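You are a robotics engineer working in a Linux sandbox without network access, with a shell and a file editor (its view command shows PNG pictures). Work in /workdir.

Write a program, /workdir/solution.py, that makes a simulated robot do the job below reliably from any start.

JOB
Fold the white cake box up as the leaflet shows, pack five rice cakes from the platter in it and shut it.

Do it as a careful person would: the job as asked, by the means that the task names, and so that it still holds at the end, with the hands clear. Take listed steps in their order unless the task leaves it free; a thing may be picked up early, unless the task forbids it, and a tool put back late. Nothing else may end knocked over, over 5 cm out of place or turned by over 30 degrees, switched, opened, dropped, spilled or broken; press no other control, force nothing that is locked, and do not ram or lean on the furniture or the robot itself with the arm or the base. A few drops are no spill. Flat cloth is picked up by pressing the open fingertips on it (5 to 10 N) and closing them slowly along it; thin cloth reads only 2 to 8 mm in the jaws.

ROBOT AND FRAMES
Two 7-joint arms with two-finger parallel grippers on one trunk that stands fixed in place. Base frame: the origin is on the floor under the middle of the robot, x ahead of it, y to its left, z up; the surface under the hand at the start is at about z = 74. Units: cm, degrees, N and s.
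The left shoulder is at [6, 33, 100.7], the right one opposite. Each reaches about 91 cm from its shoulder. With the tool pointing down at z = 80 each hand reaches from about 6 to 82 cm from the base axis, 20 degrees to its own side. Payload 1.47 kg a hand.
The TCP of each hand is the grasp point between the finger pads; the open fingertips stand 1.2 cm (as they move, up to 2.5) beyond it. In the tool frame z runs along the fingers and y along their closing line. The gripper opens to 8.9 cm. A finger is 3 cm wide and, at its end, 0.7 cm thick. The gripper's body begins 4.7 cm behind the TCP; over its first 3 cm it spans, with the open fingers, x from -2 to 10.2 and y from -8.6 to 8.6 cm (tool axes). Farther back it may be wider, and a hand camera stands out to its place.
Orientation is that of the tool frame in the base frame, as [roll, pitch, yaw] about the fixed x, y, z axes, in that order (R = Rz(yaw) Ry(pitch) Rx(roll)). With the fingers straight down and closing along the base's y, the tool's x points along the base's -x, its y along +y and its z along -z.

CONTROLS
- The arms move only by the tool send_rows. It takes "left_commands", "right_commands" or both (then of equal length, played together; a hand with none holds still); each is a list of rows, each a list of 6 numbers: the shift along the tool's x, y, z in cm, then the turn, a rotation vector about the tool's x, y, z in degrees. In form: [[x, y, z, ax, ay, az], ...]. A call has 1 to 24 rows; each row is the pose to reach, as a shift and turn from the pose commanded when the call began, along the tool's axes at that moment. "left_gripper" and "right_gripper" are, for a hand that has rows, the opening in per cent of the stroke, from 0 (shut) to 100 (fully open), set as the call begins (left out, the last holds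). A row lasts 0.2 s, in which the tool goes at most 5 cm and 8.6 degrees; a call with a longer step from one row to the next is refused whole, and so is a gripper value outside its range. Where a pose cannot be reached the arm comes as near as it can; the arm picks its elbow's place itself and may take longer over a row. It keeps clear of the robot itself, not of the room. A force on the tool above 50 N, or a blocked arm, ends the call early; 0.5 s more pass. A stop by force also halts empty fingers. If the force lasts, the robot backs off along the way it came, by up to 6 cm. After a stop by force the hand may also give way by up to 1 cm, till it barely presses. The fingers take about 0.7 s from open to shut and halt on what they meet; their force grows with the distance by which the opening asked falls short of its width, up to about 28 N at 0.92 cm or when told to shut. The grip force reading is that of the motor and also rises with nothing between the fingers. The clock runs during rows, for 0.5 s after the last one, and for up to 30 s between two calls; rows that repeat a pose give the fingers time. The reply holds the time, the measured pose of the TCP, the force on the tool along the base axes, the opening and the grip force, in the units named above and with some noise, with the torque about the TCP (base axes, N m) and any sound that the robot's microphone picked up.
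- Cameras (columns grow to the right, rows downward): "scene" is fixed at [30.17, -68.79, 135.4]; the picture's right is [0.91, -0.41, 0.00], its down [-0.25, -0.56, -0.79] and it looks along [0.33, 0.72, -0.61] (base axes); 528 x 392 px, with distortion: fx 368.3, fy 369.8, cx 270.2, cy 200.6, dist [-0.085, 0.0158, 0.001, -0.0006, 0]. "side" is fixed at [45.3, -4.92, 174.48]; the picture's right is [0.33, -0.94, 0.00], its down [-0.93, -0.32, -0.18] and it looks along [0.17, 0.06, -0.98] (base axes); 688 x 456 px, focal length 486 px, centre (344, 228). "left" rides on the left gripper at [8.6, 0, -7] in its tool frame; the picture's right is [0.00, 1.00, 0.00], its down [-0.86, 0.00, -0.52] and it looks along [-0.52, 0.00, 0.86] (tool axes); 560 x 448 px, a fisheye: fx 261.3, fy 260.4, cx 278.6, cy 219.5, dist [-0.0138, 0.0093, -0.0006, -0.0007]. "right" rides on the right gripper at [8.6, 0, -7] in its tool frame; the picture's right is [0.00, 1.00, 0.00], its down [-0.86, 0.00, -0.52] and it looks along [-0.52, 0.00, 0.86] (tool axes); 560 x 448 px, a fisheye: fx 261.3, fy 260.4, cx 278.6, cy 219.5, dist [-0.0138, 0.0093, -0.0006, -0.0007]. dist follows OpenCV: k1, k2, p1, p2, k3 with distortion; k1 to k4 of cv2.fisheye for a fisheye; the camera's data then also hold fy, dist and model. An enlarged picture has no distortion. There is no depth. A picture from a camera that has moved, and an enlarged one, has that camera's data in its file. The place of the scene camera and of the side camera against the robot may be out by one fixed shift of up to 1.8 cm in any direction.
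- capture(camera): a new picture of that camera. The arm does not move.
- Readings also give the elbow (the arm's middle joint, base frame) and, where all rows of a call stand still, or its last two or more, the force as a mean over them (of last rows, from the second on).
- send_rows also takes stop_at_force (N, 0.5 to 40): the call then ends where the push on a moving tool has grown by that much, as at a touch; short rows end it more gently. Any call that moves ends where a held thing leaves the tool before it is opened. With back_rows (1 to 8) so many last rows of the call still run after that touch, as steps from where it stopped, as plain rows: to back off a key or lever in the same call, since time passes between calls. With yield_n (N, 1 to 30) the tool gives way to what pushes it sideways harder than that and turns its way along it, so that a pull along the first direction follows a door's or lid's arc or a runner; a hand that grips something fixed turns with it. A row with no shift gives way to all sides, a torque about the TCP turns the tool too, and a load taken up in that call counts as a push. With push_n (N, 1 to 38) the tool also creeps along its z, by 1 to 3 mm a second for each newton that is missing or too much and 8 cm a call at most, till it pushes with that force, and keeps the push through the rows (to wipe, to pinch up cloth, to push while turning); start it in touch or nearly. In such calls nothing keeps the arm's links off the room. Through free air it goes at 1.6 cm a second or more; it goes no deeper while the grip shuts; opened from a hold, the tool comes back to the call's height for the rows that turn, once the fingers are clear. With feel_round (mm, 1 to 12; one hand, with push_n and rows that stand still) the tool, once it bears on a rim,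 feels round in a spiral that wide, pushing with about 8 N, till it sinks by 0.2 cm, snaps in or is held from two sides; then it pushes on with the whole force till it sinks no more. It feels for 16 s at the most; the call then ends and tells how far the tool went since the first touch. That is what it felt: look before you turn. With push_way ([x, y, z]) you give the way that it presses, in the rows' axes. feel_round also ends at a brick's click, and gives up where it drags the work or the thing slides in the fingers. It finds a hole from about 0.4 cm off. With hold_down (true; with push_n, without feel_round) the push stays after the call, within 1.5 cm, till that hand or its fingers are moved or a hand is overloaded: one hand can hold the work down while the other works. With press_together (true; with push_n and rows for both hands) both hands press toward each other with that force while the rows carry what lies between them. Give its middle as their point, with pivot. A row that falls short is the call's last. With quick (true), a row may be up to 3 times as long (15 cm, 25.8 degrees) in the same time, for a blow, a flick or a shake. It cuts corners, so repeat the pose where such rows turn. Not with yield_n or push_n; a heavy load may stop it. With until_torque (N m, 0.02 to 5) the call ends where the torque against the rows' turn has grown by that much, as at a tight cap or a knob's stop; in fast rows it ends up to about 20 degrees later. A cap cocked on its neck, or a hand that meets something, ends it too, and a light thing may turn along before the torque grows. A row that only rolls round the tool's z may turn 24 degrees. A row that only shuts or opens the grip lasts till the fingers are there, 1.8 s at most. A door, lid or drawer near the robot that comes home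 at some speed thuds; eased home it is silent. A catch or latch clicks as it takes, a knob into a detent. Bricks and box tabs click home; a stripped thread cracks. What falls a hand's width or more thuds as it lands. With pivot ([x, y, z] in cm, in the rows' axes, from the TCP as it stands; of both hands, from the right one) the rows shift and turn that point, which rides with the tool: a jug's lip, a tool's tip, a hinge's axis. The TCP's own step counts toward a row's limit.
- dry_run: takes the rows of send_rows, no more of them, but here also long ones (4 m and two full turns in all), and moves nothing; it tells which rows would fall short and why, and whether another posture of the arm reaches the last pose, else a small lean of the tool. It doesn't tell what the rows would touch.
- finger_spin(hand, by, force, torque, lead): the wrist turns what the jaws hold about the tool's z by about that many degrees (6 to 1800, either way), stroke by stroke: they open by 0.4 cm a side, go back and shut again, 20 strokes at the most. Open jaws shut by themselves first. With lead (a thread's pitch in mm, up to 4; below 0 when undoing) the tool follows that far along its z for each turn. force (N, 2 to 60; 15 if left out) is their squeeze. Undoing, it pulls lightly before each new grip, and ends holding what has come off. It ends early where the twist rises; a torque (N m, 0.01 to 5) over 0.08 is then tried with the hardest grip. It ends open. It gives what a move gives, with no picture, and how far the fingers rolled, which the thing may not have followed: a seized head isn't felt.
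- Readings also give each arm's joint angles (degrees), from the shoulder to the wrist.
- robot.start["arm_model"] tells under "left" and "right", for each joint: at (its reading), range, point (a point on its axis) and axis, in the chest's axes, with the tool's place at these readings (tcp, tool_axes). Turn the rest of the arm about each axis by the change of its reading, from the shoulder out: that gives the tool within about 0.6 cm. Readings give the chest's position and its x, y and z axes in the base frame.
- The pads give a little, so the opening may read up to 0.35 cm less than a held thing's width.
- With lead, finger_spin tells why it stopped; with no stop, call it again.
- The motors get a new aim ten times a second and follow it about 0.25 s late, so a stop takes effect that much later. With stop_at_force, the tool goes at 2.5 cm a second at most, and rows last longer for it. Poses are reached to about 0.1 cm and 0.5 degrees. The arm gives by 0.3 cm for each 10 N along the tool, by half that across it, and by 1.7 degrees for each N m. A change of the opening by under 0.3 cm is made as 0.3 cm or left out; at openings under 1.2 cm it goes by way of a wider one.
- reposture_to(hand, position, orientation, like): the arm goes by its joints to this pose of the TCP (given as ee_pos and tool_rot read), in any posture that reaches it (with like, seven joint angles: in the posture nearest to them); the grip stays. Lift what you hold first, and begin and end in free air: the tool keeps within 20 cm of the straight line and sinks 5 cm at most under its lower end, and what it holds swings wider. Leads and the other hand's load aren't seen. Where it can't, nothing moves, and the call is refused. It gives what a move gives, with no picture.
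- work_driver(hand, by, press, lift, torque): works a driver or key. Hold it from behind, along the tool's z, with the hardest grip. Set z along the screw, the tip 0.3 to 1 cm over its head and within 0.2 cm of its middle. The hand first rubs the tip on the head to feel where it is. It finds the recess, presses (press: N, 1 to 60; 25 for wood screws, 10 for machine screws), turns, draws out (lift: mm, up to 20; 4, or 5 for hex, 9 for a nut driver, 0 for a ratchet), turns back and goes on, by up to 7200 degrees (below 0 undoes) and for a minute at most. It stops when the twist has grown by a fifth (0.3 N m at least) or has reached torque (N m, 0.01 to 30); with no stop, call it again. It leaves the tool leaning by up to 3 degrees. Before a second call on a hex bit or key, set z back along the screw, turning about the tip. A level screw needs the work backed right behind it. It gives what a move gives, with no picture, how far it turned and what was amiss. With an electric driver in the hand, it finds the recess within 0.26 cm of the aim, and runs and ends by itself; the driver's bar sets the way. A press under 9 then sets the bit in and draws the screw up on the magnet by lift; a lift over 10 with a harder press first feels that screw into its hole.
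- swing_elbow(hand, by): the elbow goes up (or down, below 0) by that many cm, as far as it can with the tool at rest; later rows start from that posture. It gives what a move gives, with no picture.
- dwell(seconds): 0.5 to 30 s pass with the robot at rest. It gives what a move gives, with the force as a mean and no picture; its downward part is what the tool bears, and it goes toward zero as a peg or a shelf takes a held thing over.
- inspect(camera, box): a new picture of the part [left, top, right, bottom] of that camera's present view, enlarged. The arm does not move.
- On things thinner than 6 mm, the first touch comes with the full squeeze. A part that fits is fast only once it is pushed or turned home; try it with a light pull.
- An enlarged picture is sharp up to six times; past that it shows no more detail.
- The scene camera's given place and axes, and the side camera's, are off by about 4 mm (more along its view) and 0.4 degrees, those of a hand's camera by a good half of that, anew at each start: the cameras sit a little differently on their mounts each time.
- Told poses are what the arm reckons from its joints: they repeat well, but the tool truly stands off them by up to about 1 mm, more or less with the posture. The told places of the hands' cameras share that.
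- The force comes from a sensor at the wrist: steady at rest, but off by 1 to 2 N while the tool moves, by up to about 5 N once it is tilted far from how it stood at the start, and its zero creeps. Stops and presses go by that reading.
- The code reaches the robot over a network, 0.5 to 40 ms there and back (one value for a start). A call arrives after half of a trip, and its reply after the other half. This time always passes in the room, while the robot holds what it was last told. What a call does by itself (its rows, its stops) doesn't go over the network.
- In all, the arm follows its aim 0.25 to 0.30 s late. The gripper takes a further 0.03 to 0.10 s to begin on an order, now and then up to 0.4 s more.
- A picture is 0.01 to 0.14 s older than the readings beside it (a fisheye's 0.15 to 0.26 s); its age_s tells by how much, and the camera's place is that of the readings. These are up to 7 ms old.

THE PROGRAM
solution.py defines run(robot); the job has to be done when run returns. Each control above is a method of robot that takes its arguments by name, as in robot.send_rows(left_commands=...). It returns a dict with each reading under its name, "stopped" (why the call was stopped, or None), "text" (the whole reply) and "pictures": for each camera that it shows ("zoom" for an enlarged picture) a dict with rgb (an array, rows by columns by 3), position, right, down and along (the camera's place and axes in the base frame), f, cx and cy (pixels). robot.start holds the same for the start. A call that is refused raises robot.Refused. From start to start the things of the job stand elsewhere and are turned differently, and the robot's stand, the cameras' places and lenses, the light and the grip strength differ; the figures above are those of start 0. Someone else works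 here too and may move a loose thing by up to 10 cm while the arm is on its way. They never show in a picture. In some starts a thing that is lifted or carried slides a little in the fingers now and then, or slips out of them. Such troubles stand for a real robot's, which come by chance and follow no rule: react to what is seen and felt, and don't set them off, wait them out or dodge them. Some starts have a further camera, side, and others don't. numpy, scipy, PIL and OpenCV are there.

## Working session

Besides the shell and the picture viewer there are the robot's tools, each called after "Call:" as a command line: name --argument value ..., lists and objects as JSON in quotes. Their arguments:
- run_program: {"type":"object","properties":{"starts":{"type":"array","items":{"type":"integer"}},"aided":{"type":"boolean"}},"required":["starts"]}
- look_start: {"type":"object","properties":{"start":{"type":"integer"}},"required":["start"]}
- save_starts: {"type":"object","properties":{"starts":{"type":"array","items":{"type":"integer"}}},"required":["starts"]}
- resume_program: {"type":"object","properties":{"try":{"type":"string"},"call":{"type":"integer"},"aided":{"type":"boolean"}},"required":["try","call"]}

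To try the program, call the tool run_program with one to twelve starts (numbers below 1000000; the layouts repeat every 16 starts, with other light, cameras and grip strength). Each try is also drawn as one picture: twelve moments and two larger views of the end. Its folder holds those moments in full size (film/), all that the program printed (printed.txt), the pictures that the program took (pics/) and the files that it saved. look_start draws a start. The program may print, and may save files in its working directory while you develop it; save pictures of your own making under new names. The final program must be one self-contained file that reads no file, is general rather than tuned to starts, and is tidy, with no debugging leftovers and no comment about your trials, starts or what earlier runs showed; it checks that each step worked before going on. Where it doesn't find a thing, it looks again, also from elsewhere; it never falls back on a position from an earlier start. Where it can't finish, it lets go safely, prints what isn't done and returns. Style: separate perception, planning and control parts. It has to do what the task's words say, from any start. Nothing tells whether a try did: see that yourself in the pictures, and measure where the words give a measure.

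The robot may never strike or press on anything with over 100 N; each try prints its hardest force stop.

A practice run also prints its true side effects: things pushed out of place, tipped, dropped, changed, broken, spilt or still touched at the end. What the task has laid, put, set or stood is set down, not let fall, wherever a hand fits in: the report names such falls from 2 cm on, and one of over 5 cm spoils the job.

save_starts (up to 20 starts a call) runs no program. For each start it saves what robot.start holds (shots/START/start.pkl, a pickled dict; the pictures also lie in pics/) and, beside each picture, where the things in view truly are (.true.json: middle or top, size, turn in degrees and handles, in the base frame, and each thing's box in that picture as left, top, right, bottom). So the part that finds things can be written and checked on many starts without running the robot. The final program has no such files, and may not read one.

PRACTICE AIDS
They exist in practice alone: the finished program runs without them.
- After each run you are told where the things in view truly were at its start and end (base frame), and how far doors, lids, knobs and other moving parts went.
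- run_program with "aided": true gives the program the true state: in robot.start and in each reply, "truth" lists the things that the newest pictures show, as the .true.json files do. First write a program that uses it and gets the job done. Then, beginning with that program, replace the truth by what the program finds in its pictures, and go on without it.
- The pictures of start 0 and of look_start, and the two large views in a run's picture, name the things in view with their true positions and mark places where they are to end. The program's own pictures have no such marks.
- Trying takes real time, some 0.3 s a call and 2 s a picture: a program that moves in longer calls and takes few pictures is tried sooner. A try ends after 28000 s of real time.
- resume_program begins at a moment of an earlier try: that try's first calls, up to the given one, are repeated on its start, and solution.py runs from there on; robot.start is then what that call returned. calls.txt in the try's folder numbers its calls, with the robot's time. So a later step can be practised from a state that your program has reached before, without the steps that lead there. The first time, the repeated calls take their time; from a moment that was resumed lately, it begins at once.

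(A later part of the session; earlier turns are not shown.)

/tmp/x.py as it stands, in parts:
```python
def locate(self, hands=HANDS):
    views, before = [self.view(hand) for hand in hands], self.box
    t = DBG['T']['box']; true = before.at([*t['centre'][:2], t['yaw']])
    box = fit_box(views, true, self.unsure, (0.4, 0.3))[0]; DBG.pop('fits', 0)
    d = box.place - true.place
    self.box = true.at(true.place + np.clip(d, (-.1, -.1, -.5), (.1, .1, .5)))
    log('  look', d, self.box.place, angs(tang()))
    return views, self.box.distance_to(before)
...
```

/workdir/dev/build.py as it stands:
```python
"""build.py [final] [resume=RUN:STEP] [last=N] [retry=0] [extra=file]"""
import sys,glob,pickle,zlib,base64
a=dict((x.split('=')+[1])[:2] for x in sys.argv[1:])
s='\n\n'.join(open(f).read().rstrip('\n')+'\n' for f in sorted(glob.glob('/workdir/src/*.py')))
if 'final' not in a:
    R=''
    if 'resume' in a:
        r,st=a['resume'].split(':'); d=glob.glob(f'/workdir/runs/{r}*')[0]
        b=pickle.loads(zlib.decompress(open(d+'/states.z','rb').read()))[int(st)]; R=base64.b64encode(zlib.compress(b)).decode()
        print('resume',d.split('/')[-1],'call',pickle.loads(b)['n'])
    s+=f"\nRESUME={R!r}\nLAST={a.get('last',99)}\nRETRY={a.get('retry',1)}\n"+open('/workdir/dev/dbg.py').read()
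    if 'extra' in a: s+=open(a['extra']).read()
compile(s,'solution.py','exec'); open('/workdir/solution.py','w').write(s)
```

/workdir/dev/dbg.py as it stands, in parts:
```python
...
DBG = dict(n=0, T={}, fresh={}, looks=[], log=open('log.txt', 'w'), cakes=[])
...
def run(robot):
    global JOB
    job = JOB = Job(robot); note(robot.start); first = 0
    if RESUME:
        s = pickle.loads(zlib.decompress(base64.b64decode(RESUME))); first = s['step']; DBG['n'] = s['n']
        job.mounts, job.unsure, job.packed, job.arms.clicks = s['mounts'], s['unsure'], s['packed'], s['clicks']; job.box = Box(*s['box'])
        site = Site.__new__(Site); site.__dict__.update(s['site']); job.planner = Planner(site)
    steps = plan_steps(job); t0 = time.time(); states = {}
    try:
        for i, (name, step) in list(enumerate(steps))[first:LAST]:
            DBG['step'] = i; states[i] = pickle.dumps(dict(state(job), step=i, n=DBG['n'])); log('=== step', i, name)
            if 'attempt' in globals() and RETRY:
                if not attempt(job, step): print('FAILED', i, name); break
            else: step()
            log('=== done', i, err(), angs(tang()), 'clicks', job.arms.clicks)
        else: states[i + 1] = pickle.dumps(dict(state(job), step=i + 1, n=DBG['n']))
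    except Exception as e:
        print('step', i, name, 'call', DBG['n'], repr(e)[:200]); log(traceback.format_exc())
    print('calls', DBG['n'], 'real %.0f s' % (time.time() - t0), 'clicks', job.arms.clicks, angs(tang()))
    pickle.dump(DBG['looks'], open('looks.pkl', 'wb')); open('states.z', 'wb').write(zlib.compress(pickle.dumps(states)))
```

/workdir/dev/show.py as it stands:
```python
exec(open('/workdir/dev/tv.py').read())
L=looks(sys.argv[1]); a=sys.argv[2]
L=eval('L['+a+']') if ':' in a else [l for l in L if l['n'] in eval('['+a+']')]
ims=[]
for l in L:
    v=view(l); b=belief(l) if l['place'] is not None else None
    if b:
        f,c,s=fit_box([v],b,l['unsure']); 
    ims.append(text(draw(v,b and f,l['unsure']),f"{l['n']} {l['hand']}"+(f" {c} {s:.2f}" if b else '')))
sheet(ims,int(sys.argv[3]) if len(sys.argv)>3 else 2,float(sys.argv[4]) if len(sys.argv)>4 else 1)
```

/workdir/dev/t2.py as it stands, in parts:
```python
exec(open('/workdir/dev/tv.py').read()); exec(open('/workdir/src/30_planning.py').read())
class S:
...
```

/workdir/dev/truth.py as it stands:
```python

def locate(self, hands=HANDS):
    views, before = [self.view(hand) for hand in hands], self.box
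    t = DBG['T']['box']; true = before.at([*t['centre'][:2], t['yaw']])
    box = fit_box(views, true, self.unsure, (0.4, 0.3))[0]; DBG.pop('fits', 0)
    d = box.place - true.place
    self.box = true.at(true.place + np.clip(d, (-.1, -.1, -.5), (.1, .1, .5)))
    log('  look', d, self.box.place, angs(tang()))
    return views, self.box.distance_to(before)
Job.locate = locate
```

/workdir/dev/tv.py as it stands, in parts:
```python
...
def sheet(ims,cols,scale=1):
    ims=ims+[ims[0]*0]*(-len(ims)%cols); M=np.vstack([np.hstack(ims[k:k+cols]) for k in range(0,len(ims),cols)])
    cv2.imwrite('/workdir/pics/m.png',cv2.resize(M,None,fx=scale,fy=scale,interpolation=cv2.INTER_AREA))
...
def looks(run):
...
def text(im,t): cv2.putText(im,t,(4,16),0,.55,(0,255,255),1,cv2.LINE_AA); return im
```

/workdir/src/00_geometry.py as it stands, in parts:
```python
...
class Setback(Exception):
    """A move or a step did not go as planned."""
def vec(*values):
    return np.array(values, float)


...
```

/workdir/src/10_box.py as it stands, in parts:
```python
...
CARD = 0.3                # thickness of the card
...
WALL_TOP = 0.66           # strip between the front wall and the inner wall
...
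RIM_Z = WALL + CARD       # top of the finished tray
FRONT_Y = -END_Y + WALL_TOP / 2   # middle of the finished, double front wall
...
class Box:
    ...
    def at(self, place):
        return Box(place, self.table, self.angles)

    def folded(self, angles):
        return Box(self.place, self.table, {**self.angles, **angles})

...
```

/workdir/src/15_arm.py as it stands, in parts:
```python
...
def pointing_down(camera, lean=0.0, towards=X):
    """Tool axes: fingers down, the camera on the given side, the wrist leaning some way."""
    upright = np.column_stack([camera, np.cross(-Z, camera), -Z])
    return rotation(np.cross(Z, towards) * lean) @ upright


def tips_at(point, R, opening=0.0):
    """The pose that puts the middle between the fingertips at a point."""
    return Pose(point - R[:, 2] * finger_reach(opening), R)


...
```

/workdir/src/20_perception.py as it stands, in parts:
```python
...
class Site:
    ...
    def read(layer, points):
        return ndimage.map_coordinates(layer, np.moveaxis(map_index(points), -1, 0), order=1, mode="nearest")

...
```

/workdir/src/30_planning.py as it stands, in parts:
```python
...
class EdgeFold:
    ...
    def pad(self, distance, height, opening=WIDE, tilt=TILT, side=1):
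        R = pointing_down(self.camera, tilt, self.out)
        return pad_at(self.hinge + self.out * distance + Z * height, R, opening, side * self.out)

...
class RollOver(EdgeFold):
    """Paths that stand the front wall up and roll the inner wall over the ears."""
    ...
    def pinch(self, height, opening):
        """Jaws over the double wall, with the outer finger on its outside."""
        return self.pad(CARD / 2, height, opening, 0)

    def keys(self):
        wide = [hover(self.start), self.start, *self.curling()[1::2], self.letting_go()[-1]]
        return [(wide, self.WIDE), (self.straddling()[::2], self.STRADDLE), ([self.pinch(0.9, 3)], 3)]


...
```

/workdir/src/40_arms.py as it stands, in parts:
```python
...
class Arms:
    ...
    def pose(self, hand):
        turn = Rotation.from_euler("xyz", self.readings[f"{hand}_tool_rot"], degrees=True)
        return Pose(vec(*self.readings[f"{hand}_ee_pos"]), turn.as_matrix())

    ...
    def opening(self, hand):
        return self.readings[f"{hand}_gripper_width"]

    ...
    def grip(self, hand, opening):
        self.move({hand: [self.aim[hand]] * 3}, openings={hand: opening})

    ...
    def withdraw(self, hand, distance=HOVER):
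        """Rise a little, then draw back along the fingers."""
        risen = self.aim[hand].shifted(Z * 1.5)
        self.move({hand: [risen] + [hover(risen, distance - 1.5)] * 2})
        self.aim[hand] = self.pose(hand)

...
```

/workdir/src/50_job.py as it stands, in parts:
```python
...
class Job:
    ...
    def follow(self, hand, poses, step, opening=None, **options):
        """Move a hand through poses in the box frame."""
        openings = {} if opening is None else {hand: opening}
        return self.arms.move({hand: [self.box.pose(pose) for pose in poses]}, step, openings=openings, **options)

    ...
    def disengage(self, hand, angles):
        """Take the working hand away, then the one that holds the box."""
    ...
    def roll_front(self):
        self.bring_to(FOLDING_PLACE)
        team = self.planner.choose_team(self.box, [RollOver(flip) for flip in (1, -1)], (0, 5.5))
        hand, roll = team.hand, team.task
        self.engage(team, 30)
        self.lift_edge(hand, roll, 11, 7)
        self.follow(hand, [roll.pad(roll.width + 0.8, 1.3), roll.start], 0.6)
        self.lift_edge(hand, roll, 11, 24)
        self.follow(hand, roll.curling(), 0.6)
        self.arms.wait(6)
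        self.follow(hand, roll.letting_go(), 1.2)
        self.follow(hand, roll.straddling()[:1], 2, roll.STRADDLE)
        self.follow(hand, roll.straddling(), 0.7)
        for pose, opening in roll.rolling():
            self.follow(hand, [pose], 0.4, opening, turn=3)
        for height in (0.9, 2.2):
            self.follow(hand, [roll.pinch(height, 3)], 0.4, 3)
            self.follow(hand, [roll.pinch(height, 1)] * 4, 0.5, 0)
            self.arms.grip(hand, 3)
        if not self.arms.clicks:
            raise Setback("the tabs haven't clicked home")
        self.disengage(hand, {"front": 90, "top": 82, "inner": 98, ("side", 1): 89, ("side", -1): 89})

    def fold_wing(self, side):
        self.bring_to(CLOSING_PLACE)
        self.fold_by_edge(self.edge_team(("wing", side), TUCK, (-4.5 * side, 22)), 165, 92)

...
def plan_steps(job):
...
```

```bash
cd /workdir; python3 - <<'E'
s=open('dev/dbg.py').read()
s=s.replace("    steps = plan_steps(job); t0","    steps = plan_steps(job)\n    if 'experiment' in globals(): steps = [None] * first + [('experiment', partial(experiment, job))] + (steps[first + 1:] if globals().get('GO_ON') else [])\n    t0")
open('dev/dbg.py','w').write(s)
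E
cat dev/truth.py > dev/x.py; cat >> dev/x.py <<'E'

def experiment(job):
    arms = job.arms; hand = 'left'
    job.box = job.box.at([49.95, -12.5, 165.9])
    roll = max((RollOver(f) for f in (1, -1)), key=lambda r: job.box.pose(r.pinch(1, 3)).R[:, 0] @ arms.pose(hand).R[:, 0])
    for height in (0.45, 0.45, 2.0):
        job.follow(hand, [roll.pinch(height, 3)] * 2, 0.4, 3)
        job.follow(hand, [roll.pinch(height, 1)] * 4, 0.5, 0)
        arms.grip(hand, 3)
E
python3 dev/build.py resume=051:7 retry=0 extra=dev/x.py
```

```text
resume 051_start0 call 149
```

Call:
resume_program --try "051_start0" --call 183 --aided true

```text
start 0: the program ran to its end; ended at 378 s after 9 calls; force stops 0; side effects: cake box is still touched; picture: runs/052_start0/film.png
truly, at the start (base frame, cm): white cake box middle [65.1, -12.0, 74.1], turned 126.0 degrees; rice cake middle [62.5, 15.6, 76.1], turned -145.0 degrees; white cake box inside top [64.9, -12.1, 74.3], turned 126.0 degrees; rice cake middle [70.6, 16.1, 76.1], turned -78.0 degrees; rice cake middle [59.5, 23.1, 76.1], turned 148.0 degrees; rice cake middle [72.6, 24.0, 76.1], turned -11.0 degrees; rice cake middle [65.8, 28.3, 76.1], turned 56.0 degrees; white cake box right back ear middle [50.0, -9.3, 74.1], turned to 0.0 degrees (shut 90.0, open 0.0); white cake box right lid wing middle [42.2, -16.2, 74.1], turned to 0.0 degrees (shut 90.0, open 0.0); white cake box back wall middle [56.5, -18.2, 74.1], turned to -0.0 degrees (shut 90.0, open 0.0); white cake box right side middle [58.6, -3.1, 74.1], turned to -0.0 degrees (shut 90.0, open 0.0); white cake box lid middle [48.3, -24.1, 74.1], turned to 0.0 degrees (shut 90.0, open 0.0); platter middle [66.2, 21.4, 74.5],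 turned -32.0 degrees; white cake box lid flap middle [40.6, -29.8, 74.1], turned to 0.0 degrees (shut 90.0, open 0.0); white cake box left back ear middle [63.0, -27.1, 74.1], turned to 0.0 degrees (shut 90.0, open 0.0); white cake box right front ear middle [67.3, 3.2, 74.1], turned to -0.0 degrees (shut 90.0, open 0.0)
truly, at the end (base frame, cm): white cake box middle [50.4, -12.3, 74.1], turned 166.0 degrees; rice cake middle [62.5, 15.6, 76.1], turned -145.0 degrees; white cake box inside top [50.3, -12.5, 74.3], turned 166.0 degrees; rice cake middle [70.6, 16.1, 76.1], turned -78.0 degrees; rice cake middle [59.5, 23.1, 76.1], turned 148.0 degrees; rice cake middle [72.6, 24.0, 76.1], turned -11.0 degrees; rice cake middle [65.8, 28.3, 76.1], turned 56.0 degrees; white cake box wall top middle [52.3, -4.7, 79.0], turned to 78.0 degrees (shut 90.0, open 0.0); white cake box inner wall middle [52.2, -5.1, 76.7], turned to 101.0 degrees (shut 90.0, open 0.0); white cake box front wall middle [52.3, -4.4, 76.6], turned to 89.5 degrees (shut 90.0, open 0.0); white cake box right front ear middle [46.6, -3.3, 76.6], turned to 89.6 degrees (shut 90.0, open 0.0); white cake box back wall middle [47.8, -22.6, 74.2], turned to 0.3 degrees (shut 90.0, open 0.0); white cake box right back ear middle [42.6, -18.6, 76.6], turned to 87.9 degrees (shut 90.0, open 0.0); white cake box left front ear middle [57.9, -6.1, 76.6], turned to 89.6 degrees (shut 90.0, open 0.0); white cake box left back ear middle [54.3, -21.5, 76.6], turned to 86.6 degrees (shut 90.0, open 0.0); white cake box right side middle [41.9, -10.2, 76.6], turned to 88.7 degrees (shut 90.0, open 0.0)
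truly, parts that move: white cake box right back ear turns from 90 (shut) to 0 (open) degrees: 0 at the start, -16.8 to 148.1 on the way, 87.9 at the end; white cake box right lid wing turns from 90 (shut) to 0 (open) degrees: 0 at the start, 0 to 0.1 on the way, 0.1 at the end; white cake box back wall turns from 90 (shut) to 0 (open) degrees: -0 at the start, -0.1 to 0.3 on the way, 0.3 at the end; white cake box right side turns from 90 (shut) to 0 (open) degrees: -0 at the start, -0 to 142.1 on the way, 88.7 at the end; white cake box lid turns from 90 (shut) to 0 (open) degrees: 0 at the start, -0.2 to 0 on the way, -0 at the end; white cake box lid flap turns from 90 (shut) to 0 (open) degrees: 0 at the start, 0 to 0 on the way, 0 at the end; white cake box left back ear turns from 90 (shut) to 0 (open) degrees: 0 at the start, -13.3 to 146.1 on the way, 86.6 at the end; white cake box right front ear turns from 90 (shut) to 0 (open) degrees: -0 at the start, -16.8 to 147.7 on the way, 89.6 at the end
calls 158 real 8 s clicks 0 front=90 top=78 inner=101 s+=89 e++=88 e+-=90 e-+=87 e--=90
```

```bash
cd /workdir; cat $(ls -d runs/* | tail -1)/log.txt | cut -c1-220
```

```text
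[149] === step 7 experiment
[150]     experiment<_run_code l p[ 0.09 -7.13  2.75] F[1.4 0.5 6.4] w3.04/0.9 front=88 top=86 inner=74 s+=89 e++=88 e+-=90 e-+=87 e--=90 
[151]     experiment<_run_code l p[ 0.1  -7.9   2.85] F[1.8 2.8 5.9] w0.91/27.6 front=90 top=70 inner=110 
[152]     grip<experiment l p[ 0.12 -7.93  2.87] F[ 0.2 -0.4  0.2] w3.0/0.0 top=74 inner=105 
[153]     experiment<_run_code l p[ 0.07 -7.26  2.57] F[ 0.8 -0.9  3.1] w3.08/0.0  
[154]     experiment<_run_code l p[ 0.   -7.9   2.84] F[-2.3  3.1  2.2] w0.91/27.6 top=77 
[155]     grip<experiment l p[ 0.05 -7.91  2.87] F[ 0.3 -0.3  0. ] w3.04/0.1 inner=101 
[156]     experiment<_run_code l p[ 0.18 -7.22  3.95] F[ 0.4 -0.5  0.1] w3.04/0.1  
[157]     experiment<_run_code l p[ 0.14 -7.92  3.96] F[-1.9  3.4  0. ] w0.97/28.3  
[158]     grip<experiment l p[ 0.19 -7.93  3.99] F[ 0.1 -0.1  0. ] w3.04/0.1  
[158] === done 7 err [-0.4 -0.2 -0.1] true [50.4, -12.3, 74.1] 166.0 tilt 0 front=90 top=78 inner=101 s+=89 e++=88 e+-=90 e-+=87 e--=90 clicks 0
```

```bash
cd /workdir; cat dev/truth.py > dev/x.py; cat >> dev/x.py <<'E'

def experiment(job):
    arms = job.arms; hand = 'left'
    job.box = job.box.at([50.2, -12.4, 165.9])
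    roll = max((RollOver(f) for f in (1, -1)), key=lambda r: job.box.pose(r.pinch(1, 3)).R[:, 0] @ arms.pose(hand).R[:, 0])
    R = roll.pinch(1, 3).R
    job.follow(hand, [tips_at(vec(0, FRONT_Y + .5, RIM_Z + 1), R)] , 1.5)
    job.follow(hand, [tips_at(vec(0, FRONT_Y, RIM_Z + 1), R)] * 3, 1.5, 0)
    for dz in (0.2, 0, -.2, -.4, -.6):
        job.follow(hand, [tips_at(vec(0, FRONT_Y, RIM_Z + dz), R)] * 2, .4)
    job.follow(hand, [tips_at(vec(0, FRONT_Y, RIM_Z + 2), R)] * 2, 1.5)
    arms.withdraw('right')
    arms.withdraw('left')
    job.locate()
E
python3 dev/build.py resume=051:7 retry=0 extra=dev/x.py; head -5 runs/052_start0/calls.txt | cut -c1-150; tail -9 runs/052_start0/calls.txt | cut -c1-150
```

```text
resume 051_start0 call 149
1 5.5 s send_rows
2 6.2 s send_rows
3 11.5 s send_rows
4 13.1 s send_rows
5 13.1 s capture
184 364.8 s send_rows
185 366.5 s send_rows
186 368.3 s send_rows
187 369.6 s send_rows
188 371.4 s send_rows
189 373.1 s send_rows
190 374.9 s send_rows
191 376.6 s send_rows
192 378.3 s send_rows
```

Call:
resume_program --try "052_start0" --call 186 --aided true

```text
start 0: the program ran to its end; ended at 380 s after 12 calls; force stops 0; side effects: none; picture: runs/053_start0/film.png
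truly, at the start (base frame, cm): white cake box middle [65.1, -12.0, 74.1], turned 126.0 degrees; rice cake middle [62.5, 15.6, 76.1], turned -145.0 degrees; white cake box inside top [64.9, -12.1, 74.3], turned 126.0 degrees; rice cake middle [70.6, 16.1, 76.1], turned -78.0 degrees; rice cake middle [59.5, 23.1, 76.1], turned 148.0 degrees; rice cake middle [72.6, 24.0, 76.1], turned -11.0 degrees; rice cake middle [65.8, 28.3, 76.1], turned 56.0 degrees; white cake box right back ear middle [50.0, -9.3, 74.1], turned to 0.0 degrees (shut 90.0, open 0.0); white cake box right lid wing middle [42.2, -16.2, 74.1], turned to 0.0 degrees (shut 90.0, open 0.0); white cake box back wall middle [56.5, -18.2, 74.1], turned to -0.0 degrees (shut 90.0, open 0.0); white cake box right side middle [58.6, -3.1, 74.1], turned to -0.0 degrees (shut 90.0, open 0.0); white cake box lid middle [48.3, -24.1, 74.1], turned to 0.0 degrees (shut 90.0, open 0.0); platter middle [66.2, 21.4, 74.5], turned -32.0 degrees; white cake box lid flap middle [40.6, -29.8, 74.1], turned to 0.0 degrees (shut 90.0, open 0.0); white cake box left back ear middle [63.0, -27.1, 74.1], turned to 0.0 degrees (shut 90.0, open 0.0); white cake box right front ear middle [67.3, 3.2, 74.1], turned to -0.0 degrees (shut 90.0, open 0.0)
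truly, at the end (base frame, cm): white cake box middle [50.2, -12.4, 74.1], turned 166.0 degrees; rice cake middle [62.5, 15.6, 76.1], turned -145.0 degrees; white cake box inside top [50.2, -12.6, 74.3], turned 166.0 degrees; rice cake middle [70.6, 16.1, 76.1], turned -78.0 degrees; rice cake middle [59.5, 23.1, 76.1], turned 148.0 degrees; rice cake middle [72.6, 24.0, 76.1], turned -11.0 degrees; rice cake middle [65.8, 28.3, 76.1], turned 56.0 degrees; white cake box left back ear middle [54.1, -21.6, 76.6], turned to 86.6 degrees (shut 90.0, open 0.0); white cake box back wall middle [47.6, -22.7, 74.2], turned to 0.0 degrees (shut 90.0, open 0.0); white cake box right back ear middle [42.5, -18.7, 76.6], turned to 87.9 degrees (shut 90.0, open 0.0); white cake box wall top middle [52.1, -4.8, 79.0], turned to 81.0 degrees (shut 90.0, open 0.0); white cake box left side middle [58.6, -14.6, 76.6], turned to 88.8 degrees (shut 90.0, open 0.0); white cake box inner wall middle [52.0, -5.2, 76.7], turned to 98.0 degrees (shut 90.0, open 0.0); white cake box right side middle [41.8, -10.3, 76.6], turned to 88.8 degrees (shut 90.0, open 0.0); white cake box front wall middle [52.2, -4.5, 76.6], turned to 89.5 degrees (shut 90.0, open 0.0); white cake box left front ear middle [57.7, -6.2, 76.6], turned to 89.6 degrees (shut 90.0, open 0.0)
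truly, parts that move: white cake box right back ear turns from 90 (shut) to 0 (open) degrees: 0 at the start, 0 to 88 on the way, 87.9 at the end; white cake box right lid wing turns from 90 (shut) to 0 (open) degrees: 0 at the start, 0 to 0 on the way, 0 at the end; white cake box back wall turns from 90 (shut) to 0 (open) degrees: -0 at the start, -0 to 0.3 on the way, 0 at the end; white cake box right side turns from 90 (shut) to 0 (open) degrees: -0 at the start, -0 to 88.8 on the way, 88.8 at the end; white cake box lid turns from 90 (shut) to 0 (open) degrees: 0 at the start, -0.1 to 0 on the way, -0.1 at the end; white cake box lid flap turns from 90 (shut) to 0 (open) degrees: 0 at the start, 0 to 0 on the way, 0 at the end; white cake box left back ear turns from 90 (shut) to 0 (open) degrees: 0 at the start, 0 to 86.6 on the way, 86.6 at the end; white cake box right front ear turns from 90 (shut) to 0 (open) degrees: -0 at the start, -0 to -0 on the way, -0 at the end
calls 161 real 7 s clicks 2 front=90 top=81 inner=98 s+=89 e++=88 s-=89 e-+=87 e--=90
```

```bash
cd /workdir; cat $(ls -d runs/* | tail -1)/log.txt | cut -c1-220
```

```text
[149] === step 7 experiment
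[150]     experiment<_run_code l p[ 0.01 -7.5   8.11] F[ 0.2 -0.4 -0.1] w3.0/0.0 front=90 top=75 inner=104 s+=88 e++=88 s-=88 e-+=87 e--=90 
[151]     experiment<_run_code l p[ 0.04 -8.05  8.16] F[ 0.3 -0.  -0.1] w0.0/21.6  
[152]     experiment<_run_code l p[ 0.03 -8.01  7.61] F[ 1.7 -1.2  4.5] w0.0/21.8 top=81 inner=98 !! heard: click, click
[153]     experiment<_run_code l p[ 0.03 -8.01  7.59] F[ 3.1 -1.9  7.4] w0.0/21.4  
[154]     experiment<_run_code l p[ 0.02 -8.01  7.58] F[ 5.  -1.7 10.6] w0.0/21.8  
[155]     experiment<_run_code l p[ 0.   -7.93  7.53] F[ 6.5 -1.9 13.5] w0.0/21.4  
[156]     experiment<_run_code l p[-0.   -7.91  7.53] F[ 7.6 -2.8 15.7] w0.0/21.2  
[157]     experiment<_run_code l p[-0.03 -7.99  9.14] F[ 0.1 -0.4 -0.1] w0.0/21.4  
[158]     withdraw<experiment r p[-0.9   7.72  8.16] F[ 0.1 -0.2  0.2] w0.0/19.7  
[159]     withdraw<experiment l p[-0.07 -7.93 16.1 ] F[ 0.4 -0.1 -0.1] w0.0/21.5  
[161]   look [ 0.02  0.05 -0.05] [ 50.22 -12.35 165.95] front=90 top=81 inner=98 s+=89 e++=88 s-=89 e-+=87 e--=90
[161] === done 7 err [ 0.  0. -0.] true [50.2, -12.4, 74.1] 166.0 tilt 0 front=90 top=81 inner=98 s+=89 e++=88 s-=89 e-+=87 e--=90 clicks 2
```

```bash
cd /workdir; python3 - <<'E'
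s=open('src/50_job.py').read()
old=s[s.index("        for height in (0.9, 2.2):"):s.index("        self.disengage(hand, {\"front\": 90")]
new='''        self.lock_front(hand, roll)
'''
s=s.replace(old,new)
s=s.replace('''    def fold_wing(self, side):''','''    def lock_front(self, hand, roll):
        """Pinch the double wall shut, ever lower, then press its tabs into their slots."""
        for height in (1.0, 0.45, 0.45, 0.45):
            self.follow(hand, [roll.pinch(height, 3)] * 2, 0.4, 3)
            self.follow(hand, [roll.pinch(height, 1)] * 4, 0.5, 0)
            shut = self.arms.opening(hand) < WALL_TOP + CARD + 0.25
            self.arms.grip(hand, 3)
            if shut:
                break
        else:
            raise Setback("the inner wall doesn't go down")
        self.follow(hand, [roll.on_rim(0, 1)], 1.5)
        for across in (0, 4.7, -4.7):
            self.follow(hand, [roll.on_rim(across, 1)] * 3, 1.5, 0)
            self.follow(hand, [roll.on_rim(across, -0.25)] * 2 + [roll.on_rim(across, 1)], 0.4)
            if self.arms.clicks >= 2:
                return
        raise Setback("the tabs haven't clicked home")

    def fold_wing(self, side):''')
open('src/50_job.py','w').write(s)
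s=open('src/30_planning.py').read()
s=s.replace('''        return self.pad(CARD / 2, height, opening, 0)

''','''        return self.pad(CARD / 2, height, opening, 0)

    def on_rim(self, across, height):
        return tips_at(vec(across, FRONT_Y, RIM_Z + height), pointing_down(self.camera))

''')
open('src/30_planning.py','w').write(s)
E
cat dev/truth.py > dev/x.py; cat >> dev/x.py <<'E'
GO_ON=1
def experiment(job):
    job.box = job.box.at([50.2, -12.4, 165.9]).folded({"front": 90, "top": 82, "inner": 98, ("side", 1): 89, ("side", -1): 89}); job.arms.clicks=2; DBG['n']=198
E
tail -1 runs/053_start0/calls.txt; python3 dev/build.py resume=051:7 retry=0 extra=dev/x.py
```

```text
198 379.5 s capture
resume 051_start0 call 149
```

Call:
resume_program --try "053_start0" --call 198 --aided true

```text
start 0: the program ran to its end; ended at 667 s after 145 calls; force stops 0; side effects: none; picture: runs/054_start0/film.png
truly, at the start (base frame, cm): white cake box middle [65.1, -12.0, 74.1], turned 126.0 degrees; rice cake middle [62.5, 15.6, 76.1], turned -145.0 degrees; white cake box inside top [64.9, -12.1, 74.3], turned 126.0 degrees; rice cake middle [70.6, 16.1, 76.1], turned -78.0 degrees; rice cake middle [59.5, 23.1, 76.1], turned 148.0 degrees; rice cake middle [72.6, 24.0, 76.1], turned -11.0 degrees; rice cake middle [65.8, 28.3, 76.1], turned 56.0 degrees; white cake box right back ear middle [50.0, -9.3, 74.1], turned to 0.0 degrees (shut 90.0, open 0.0); white cake box right lid wing middle [42.2, -16.2, 74.1], turned to 0.0 degrees (shut 90.0, open 0.0); white cake box back wall middle [56.5, -18.2, 74.1], turned to -0.0 degrees (shut 90.0, open 0.0); white cake box right side middle [58.6, -3.1, 74.1], turned to -0.0 degrees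 (shut 90.0, open 0.0); white cake box lid middle [48.3, -24.1, 74.1], turned to 0.0 degrees (shut 90.0, open 0.0); platter middle [66.2, 21.4, 74.5], turned -32.0 degrees; white cake box lid flap middle [40.6, -29.8, 74.1], turned to 0.0 degrees (shut 90.0, open 0.0); white cake box left back ear middle [63.0, -27.1, 74.1], turned to 0.0 degrees (shut 90.0, open 0.0); white cake box right front ear middle [67.3, 3.2, 74.1], turned to -0.0 degrees (shut 90.0, open 0.0)
truly, at the end (base frame, cm): white cake box middle [47.2, -3.0, 74.1], turned 165.0 degrees; rice cake middle [62.5, 15.6, 76.1], turned -145.0 degrees; white cake box inside top [47.1, -3.1, 74.3], turned 165.0 degrees; rice cake middle [70.6, 16.1, 76.1], turned -78.0 degrees; rice cake middle [59.5, 23.1, 76.1], turned 148.0 degrees; rice cake middle [72.6, 24.0, 76.1], turned -11.0 degrees; rice cake middle [65.8, 28.3, 76.1], turned 56.0 degrees; white cake box lid flap middle [41.1, -25.9, 88.4], turned to 61.6 degrees (shut 90.0, open 0.0); white cake box left lid wing middle [50.6, -21.6, 83.4], turned to 94.7 degrees (shut 90.0, open 0.0); white cake box lid middle [42.6, -20.4, 81.8], turned to -0.1 degrees (shut 90.0, open 0.0); white cake box wall top middle [49.2, 4.6, 79.0], turned to 82.8 degrees (shut 90.0, open 0.0); white cake box front wall middle [49.2, 5.0, 76.6], turned to 89.4 degrees (shut 90.0, open 0.0); white cake box right lid wing middle [34.9, -17.5, 83.4], turned to 92.8 degrees (shut 90.0, open 0.0); white cake box inner wall middle [49.1, 4.3, 76.7], turned to 96.2 degrees (shut 90.0, open 0.0); platter middle [66.2, 21.4, 74.5], turned -32.0 degrees; white cake box right side middle [38.8, -0.8, 76.6], turned to 89.7 degrees (shut 90.0, open 0.0)
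truly, parts that move: white cake box right back ear turns from 90 (shut) to 0 (open) degrees: 0 at the start, 0 to 88.1 on the way, 88.1 at the end; white cake box right lid wing turns from 90 (shut) to 0 (open) degrees: 0 at the start, 0 to 156.1 on the way, 92.8 at the end; white cake box back wall turns from 90 (shut) to 0 (open) degrees: -0 at the start, -0.1 to 37.7 on the way, 37.7 at the end; white cake box right side turns from 90 (shut) to 0 (open) degrees: -0 at the start, -0 to 89.8 on the way, 89.7 at the end; white cake box lid turns from 90 (shut) to 0 (open) degrees: 0 at the start, -0.9 to 14 on the way, -0.1 at the end; white cake box lid flap turns from 90 (shut) to 0 (open) degrees: 0 at the start, 0 to 110.8 on the way, 61.6 at the end; white cake box left back ear turns from 90 (shut) to 0 (open) degrees: 0 at the start, 0 to 86.7 on the way, 86.7 at the end; white cake box right front ear turns from 90 (shut) to 0 (open) degrees: -0 at the start, -0 to 89.7 on the way, 89.6 at the end
step 13 pack a cake call 343 Setback('no cake is seen')
calls 343 real 152 s clicks 2 front=89 top=83 inner=96 back=38 flap=62 s+=90 w+=93 e++=88 e+-=90 s-=89 w-=95 e-+=87 e--=90
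```

```bash
cd /workdir; cat $(ls -d runs/* | tail -1)/log.txt | grep -v -E "travel|descend|withdraw|route" | cut -c1-200 | awk '/=== step 11/,0' | head -120
```

```text
[288] === step 11 lift the lid
[292]   look [ 0.08 -0.04  0.03] [ 49.88  -3.34 165.03] front=90 top=81 inner=98 flap=65 s+=89 w+=93 e++=88 e+-=90 s-=89 w-=95 e-+=86 e--=90
[295]     press<engage l p[-0.1  -8.33  7.43] F[ 3.6 -1.9 15. ] w0.0/23.0  
[297]   look [-0.01 -0.07  0.06] [ 49.99  -3.37 165.06] front=90 top=81 inner=98 flap=65 s+=89 w+=93 e++=88 e+-=90 s-=89 w-=95 e-+=86 e--=90
[300]     lift_lid<_run_code r p[ 0.   29.02  3.98] F[-0.1  2.4  0.6] w0.29/25.8 flap=80 
[301]     lift_lid<_run_code r p[ 0.06 18.98 20.42] F[-0.5  1.1  0.1] w0.32/24.8 lid=14 flap=44 
[302]     wait<lift_lid l p[-0.16 -8.37  7.42] F[ 1.4 -2.3 15.2] w0.0/22.6 r p[ 0.05 18.93 20.44] F[-0.8  0.9  0.2] w0.32/25.6 lid=12 
[303]     lift_lid<_run_code r p[ 0.06 25.47 14.11] F[ 0.8 -0.5 -0.5] w0.32/24.8 lid=3 flap=62 
[304]     grip<lift_lid r p[ 0.05 25.49 14.11] F[ 0.1 -0.1  0.2] w3.0/0.4 lid=1 
[308]   look [0.07 0.01 0.31] [ 49.97  -3.29 165.31] front=89 top=82 inner=97 flap=62 s+=89 w+=93 e++=88 e+-=90 s-=89 w-=95 e-+=86 e--=90
[308] === done 11 err [0.1 0.  0.3] true [49.9, -3.3, 74.1] 165.0 tilt 0 front=89 top=82 inner=97 flap=62 s+=89 w+=93 e++=88 e+-=90 s-=89 w-=95 e-+=86 e--=90 clicks 2
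[308] === step 12 raise the lid
[312]   look [ 0.08 -0.05  0.65] [ 49.98  -3.35 165.5 ] front=89 top=82 inner=97 back=16 flap=62 s+=89 w+=93 e++=88 e+-=90 s-=89 w-=95 e-+=86 e--=90
[315]     bring_to<lid_team l p[8.66 0.06 4.42] F[-0.1 -0.1  0.2] w0.29/24.6  
[316]     bring_to<lid_team l p[11.6   0.36  4.42] F[ 0.  -0.4 -0.2] w0.29/24.6  
[317]     grip<bring_to l p[8.62 0.03 4.42] F[ 0.2 -0.3 -0.3] w4.01/0.0  
[320]   look [ 0.01 -0.08  0.38] [ 47.01  -2.98 165.38] front=89 top=82 inner=97 back=16 flap=62 s+=90 w+=93 e++=88 e+-=90 s-=89 w-=95 e-+=86 e--=90
[324]   look [ 0.08 -0.02 -1.12] [ 47.08  -2.92 164.5 ] front=89 top=82 inner=97 back=16 flap=62 s+=90 w+=93 e++=88 e+-=90 s-=89 w-=95 e-+=86 e--=90
[327]     press<engage l p[-0.09 -8.28  7.42] F[ 5.2 -2.6 15.5] w0.0/22.7  
[329]   look [-0.01  0.05 -0.56] [ 47.09  -2.95 164.5 ] front=90 top=82 inner=97 back=16 flap=62 s+=90 w+=93 e++=88 e+-=90 s-=89 w-=95 e-+=86 e--=91
[332]     raise_lid<_run_code r p[ 0.22 14.11 18.6 ] F[0.3 0.9 0.7] w0.0/23.1 top=83 lid=10 
[333]     raise_lid<_run_code r p[ 0.15 10.58 16.61] F[1.  0.3 0.7] w0.0/22.0 inner=96 
[334]     wait<raise_lid l p[-0.2  -8.31  7.41] F[ 2.2 -2.5 14. ] w0.0/22.6 r p[ 0.11 10.6  16.61] F[0.1 0.3 0.6] w0.0/22.5 lid=9 
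[335]     raise_lid<_run_code r p[ 0.07 26.5  11.01] F[ 0.4 -0.6  0.7] w0.0/22.5 lid=0 
[339]   look [ 0.   -0.02  0.03] [ 47.2   -3.02 165.03] front=89 top=83 inner=96 back=16 flap=62 s+=90 w+=93 e++=88 e+-=90 s-=89 w-=95 e-+=86 e--=90
[339] === done 12 err [ 0. -0.  0.] true [47.2, -3.0, 74.1] 165.0 tilt 0 front=89 top=83 inner=96 back=16 flap=62 s+=90 w+=93 e++=88 e+-=90 s-=89 w-=95 e-+=86 e--=90 clicks 2
[339] === step 13 pack a cake
[343]   look [-0.03 -0.04  1.29] [ 47.17  -3.04 165.5 ] front=89 top=83 inner=96 back=38 flap=62 s+=90 w+=93 e++=88 e+-=90 s-=89 w-=95 e-+=87 e--=90
[343] Traceback (most recent call last):
  File "solution.py", line 1511, in run
    else: step()
          ~~~~^^
  File "solution.py", line 1390, in pack_cake
    raise Setback("no cake is seen")
<run_path>.Setback: no cake is seen
```

```bash
cd /workdir; python3 dev/show.py 054 '-2:' 2
```

```text
(no output)
```

View /workdir/pics/m.png

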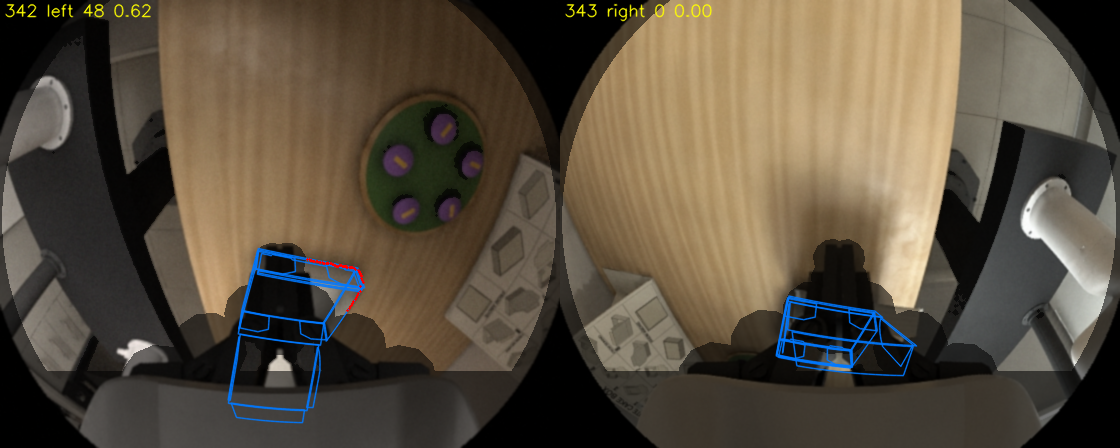

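```bash
cd /workdir; cat > /tmp/a.py <<'E'
exec(open('/workdir/dev/tv.py').read())
L=looks('051')+looks('054')
print([(l['n'],l['hand'][0]) for l in L])
sel=[('051',50),('051',71),('051',154),('051',155),('054',291),('054',324)]
ims=[text(np.array(Image.open(l['file']).convert('RGB'))[...,::-1].copy(),f"{l['n']} {l['hand']}") for l in L if (l['run'],l['n']) in sel]
sheet(ims,3,1)
E
python3 /tmp/a.py
```

```text
[(0, 'l'), (0, 'r'), (5, 'l'), (6, 'r'), (9, 'l'), (10, 'r'), (13, 'l'), (14, 'r'), (18, 'l'), (19, 'r'), (34, 'l'), (35, 'r'), (38, 'l'), (39, 'r'), (46, 'l'), (47, 'r'), (50, 'l'), (51, 'r'), (55, 'l'), (56, 'r'), (71, 'l'), (72, 'r'), (75, 'l'), (76, 'r'), (80, 'l'), (81, 'r'), (89, 'l'), (90, 'r'), (95, 'l'), (96, 'r'), (100, 'l'), (101, 'r'), (109, 'l'), (110, 'r'), (115, 'l'), (116, 'r'), (120, 'l'), (121, 'r'), (129, 'l'), (130, 'r'), (134, 'l'), (135, 'r'), (139, 'l'), (140, 'r'), (148, 'l'), (149, 'r'), (154, 'l'), (155, 'r'), (159, 'l'), (160, 'r'), (202, 'l'), (203, 'r'), (210, 'l'), (211, 'r'), (214, 'l'), (215, 'r'), (219, 'l'), (220, 'r'), (234, 'l'), (235, 'r'), (241, 'l'), (242, 'r'), (246, 'l'), (247, 'r'), (261, 'l'), (262, 'r'), (268, 'l'), (269, 'r'), (273, 'l'), (274, 'r'), (287, 'l'), (288, 'r'), (291, 'l'), (292, 'r'), (296, 'l'), (297, 'r'), (307, 'l'), (308, 'r'), (311, 'l'), (312, 'r'), (319, 'l'), (320, 'r'), (323, 'l'), (324, 'r'), (328, 'l'), (329, 'r'), (338, 'l'), (339, 'r'), (342, 'l'), (343, 'r')]
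```

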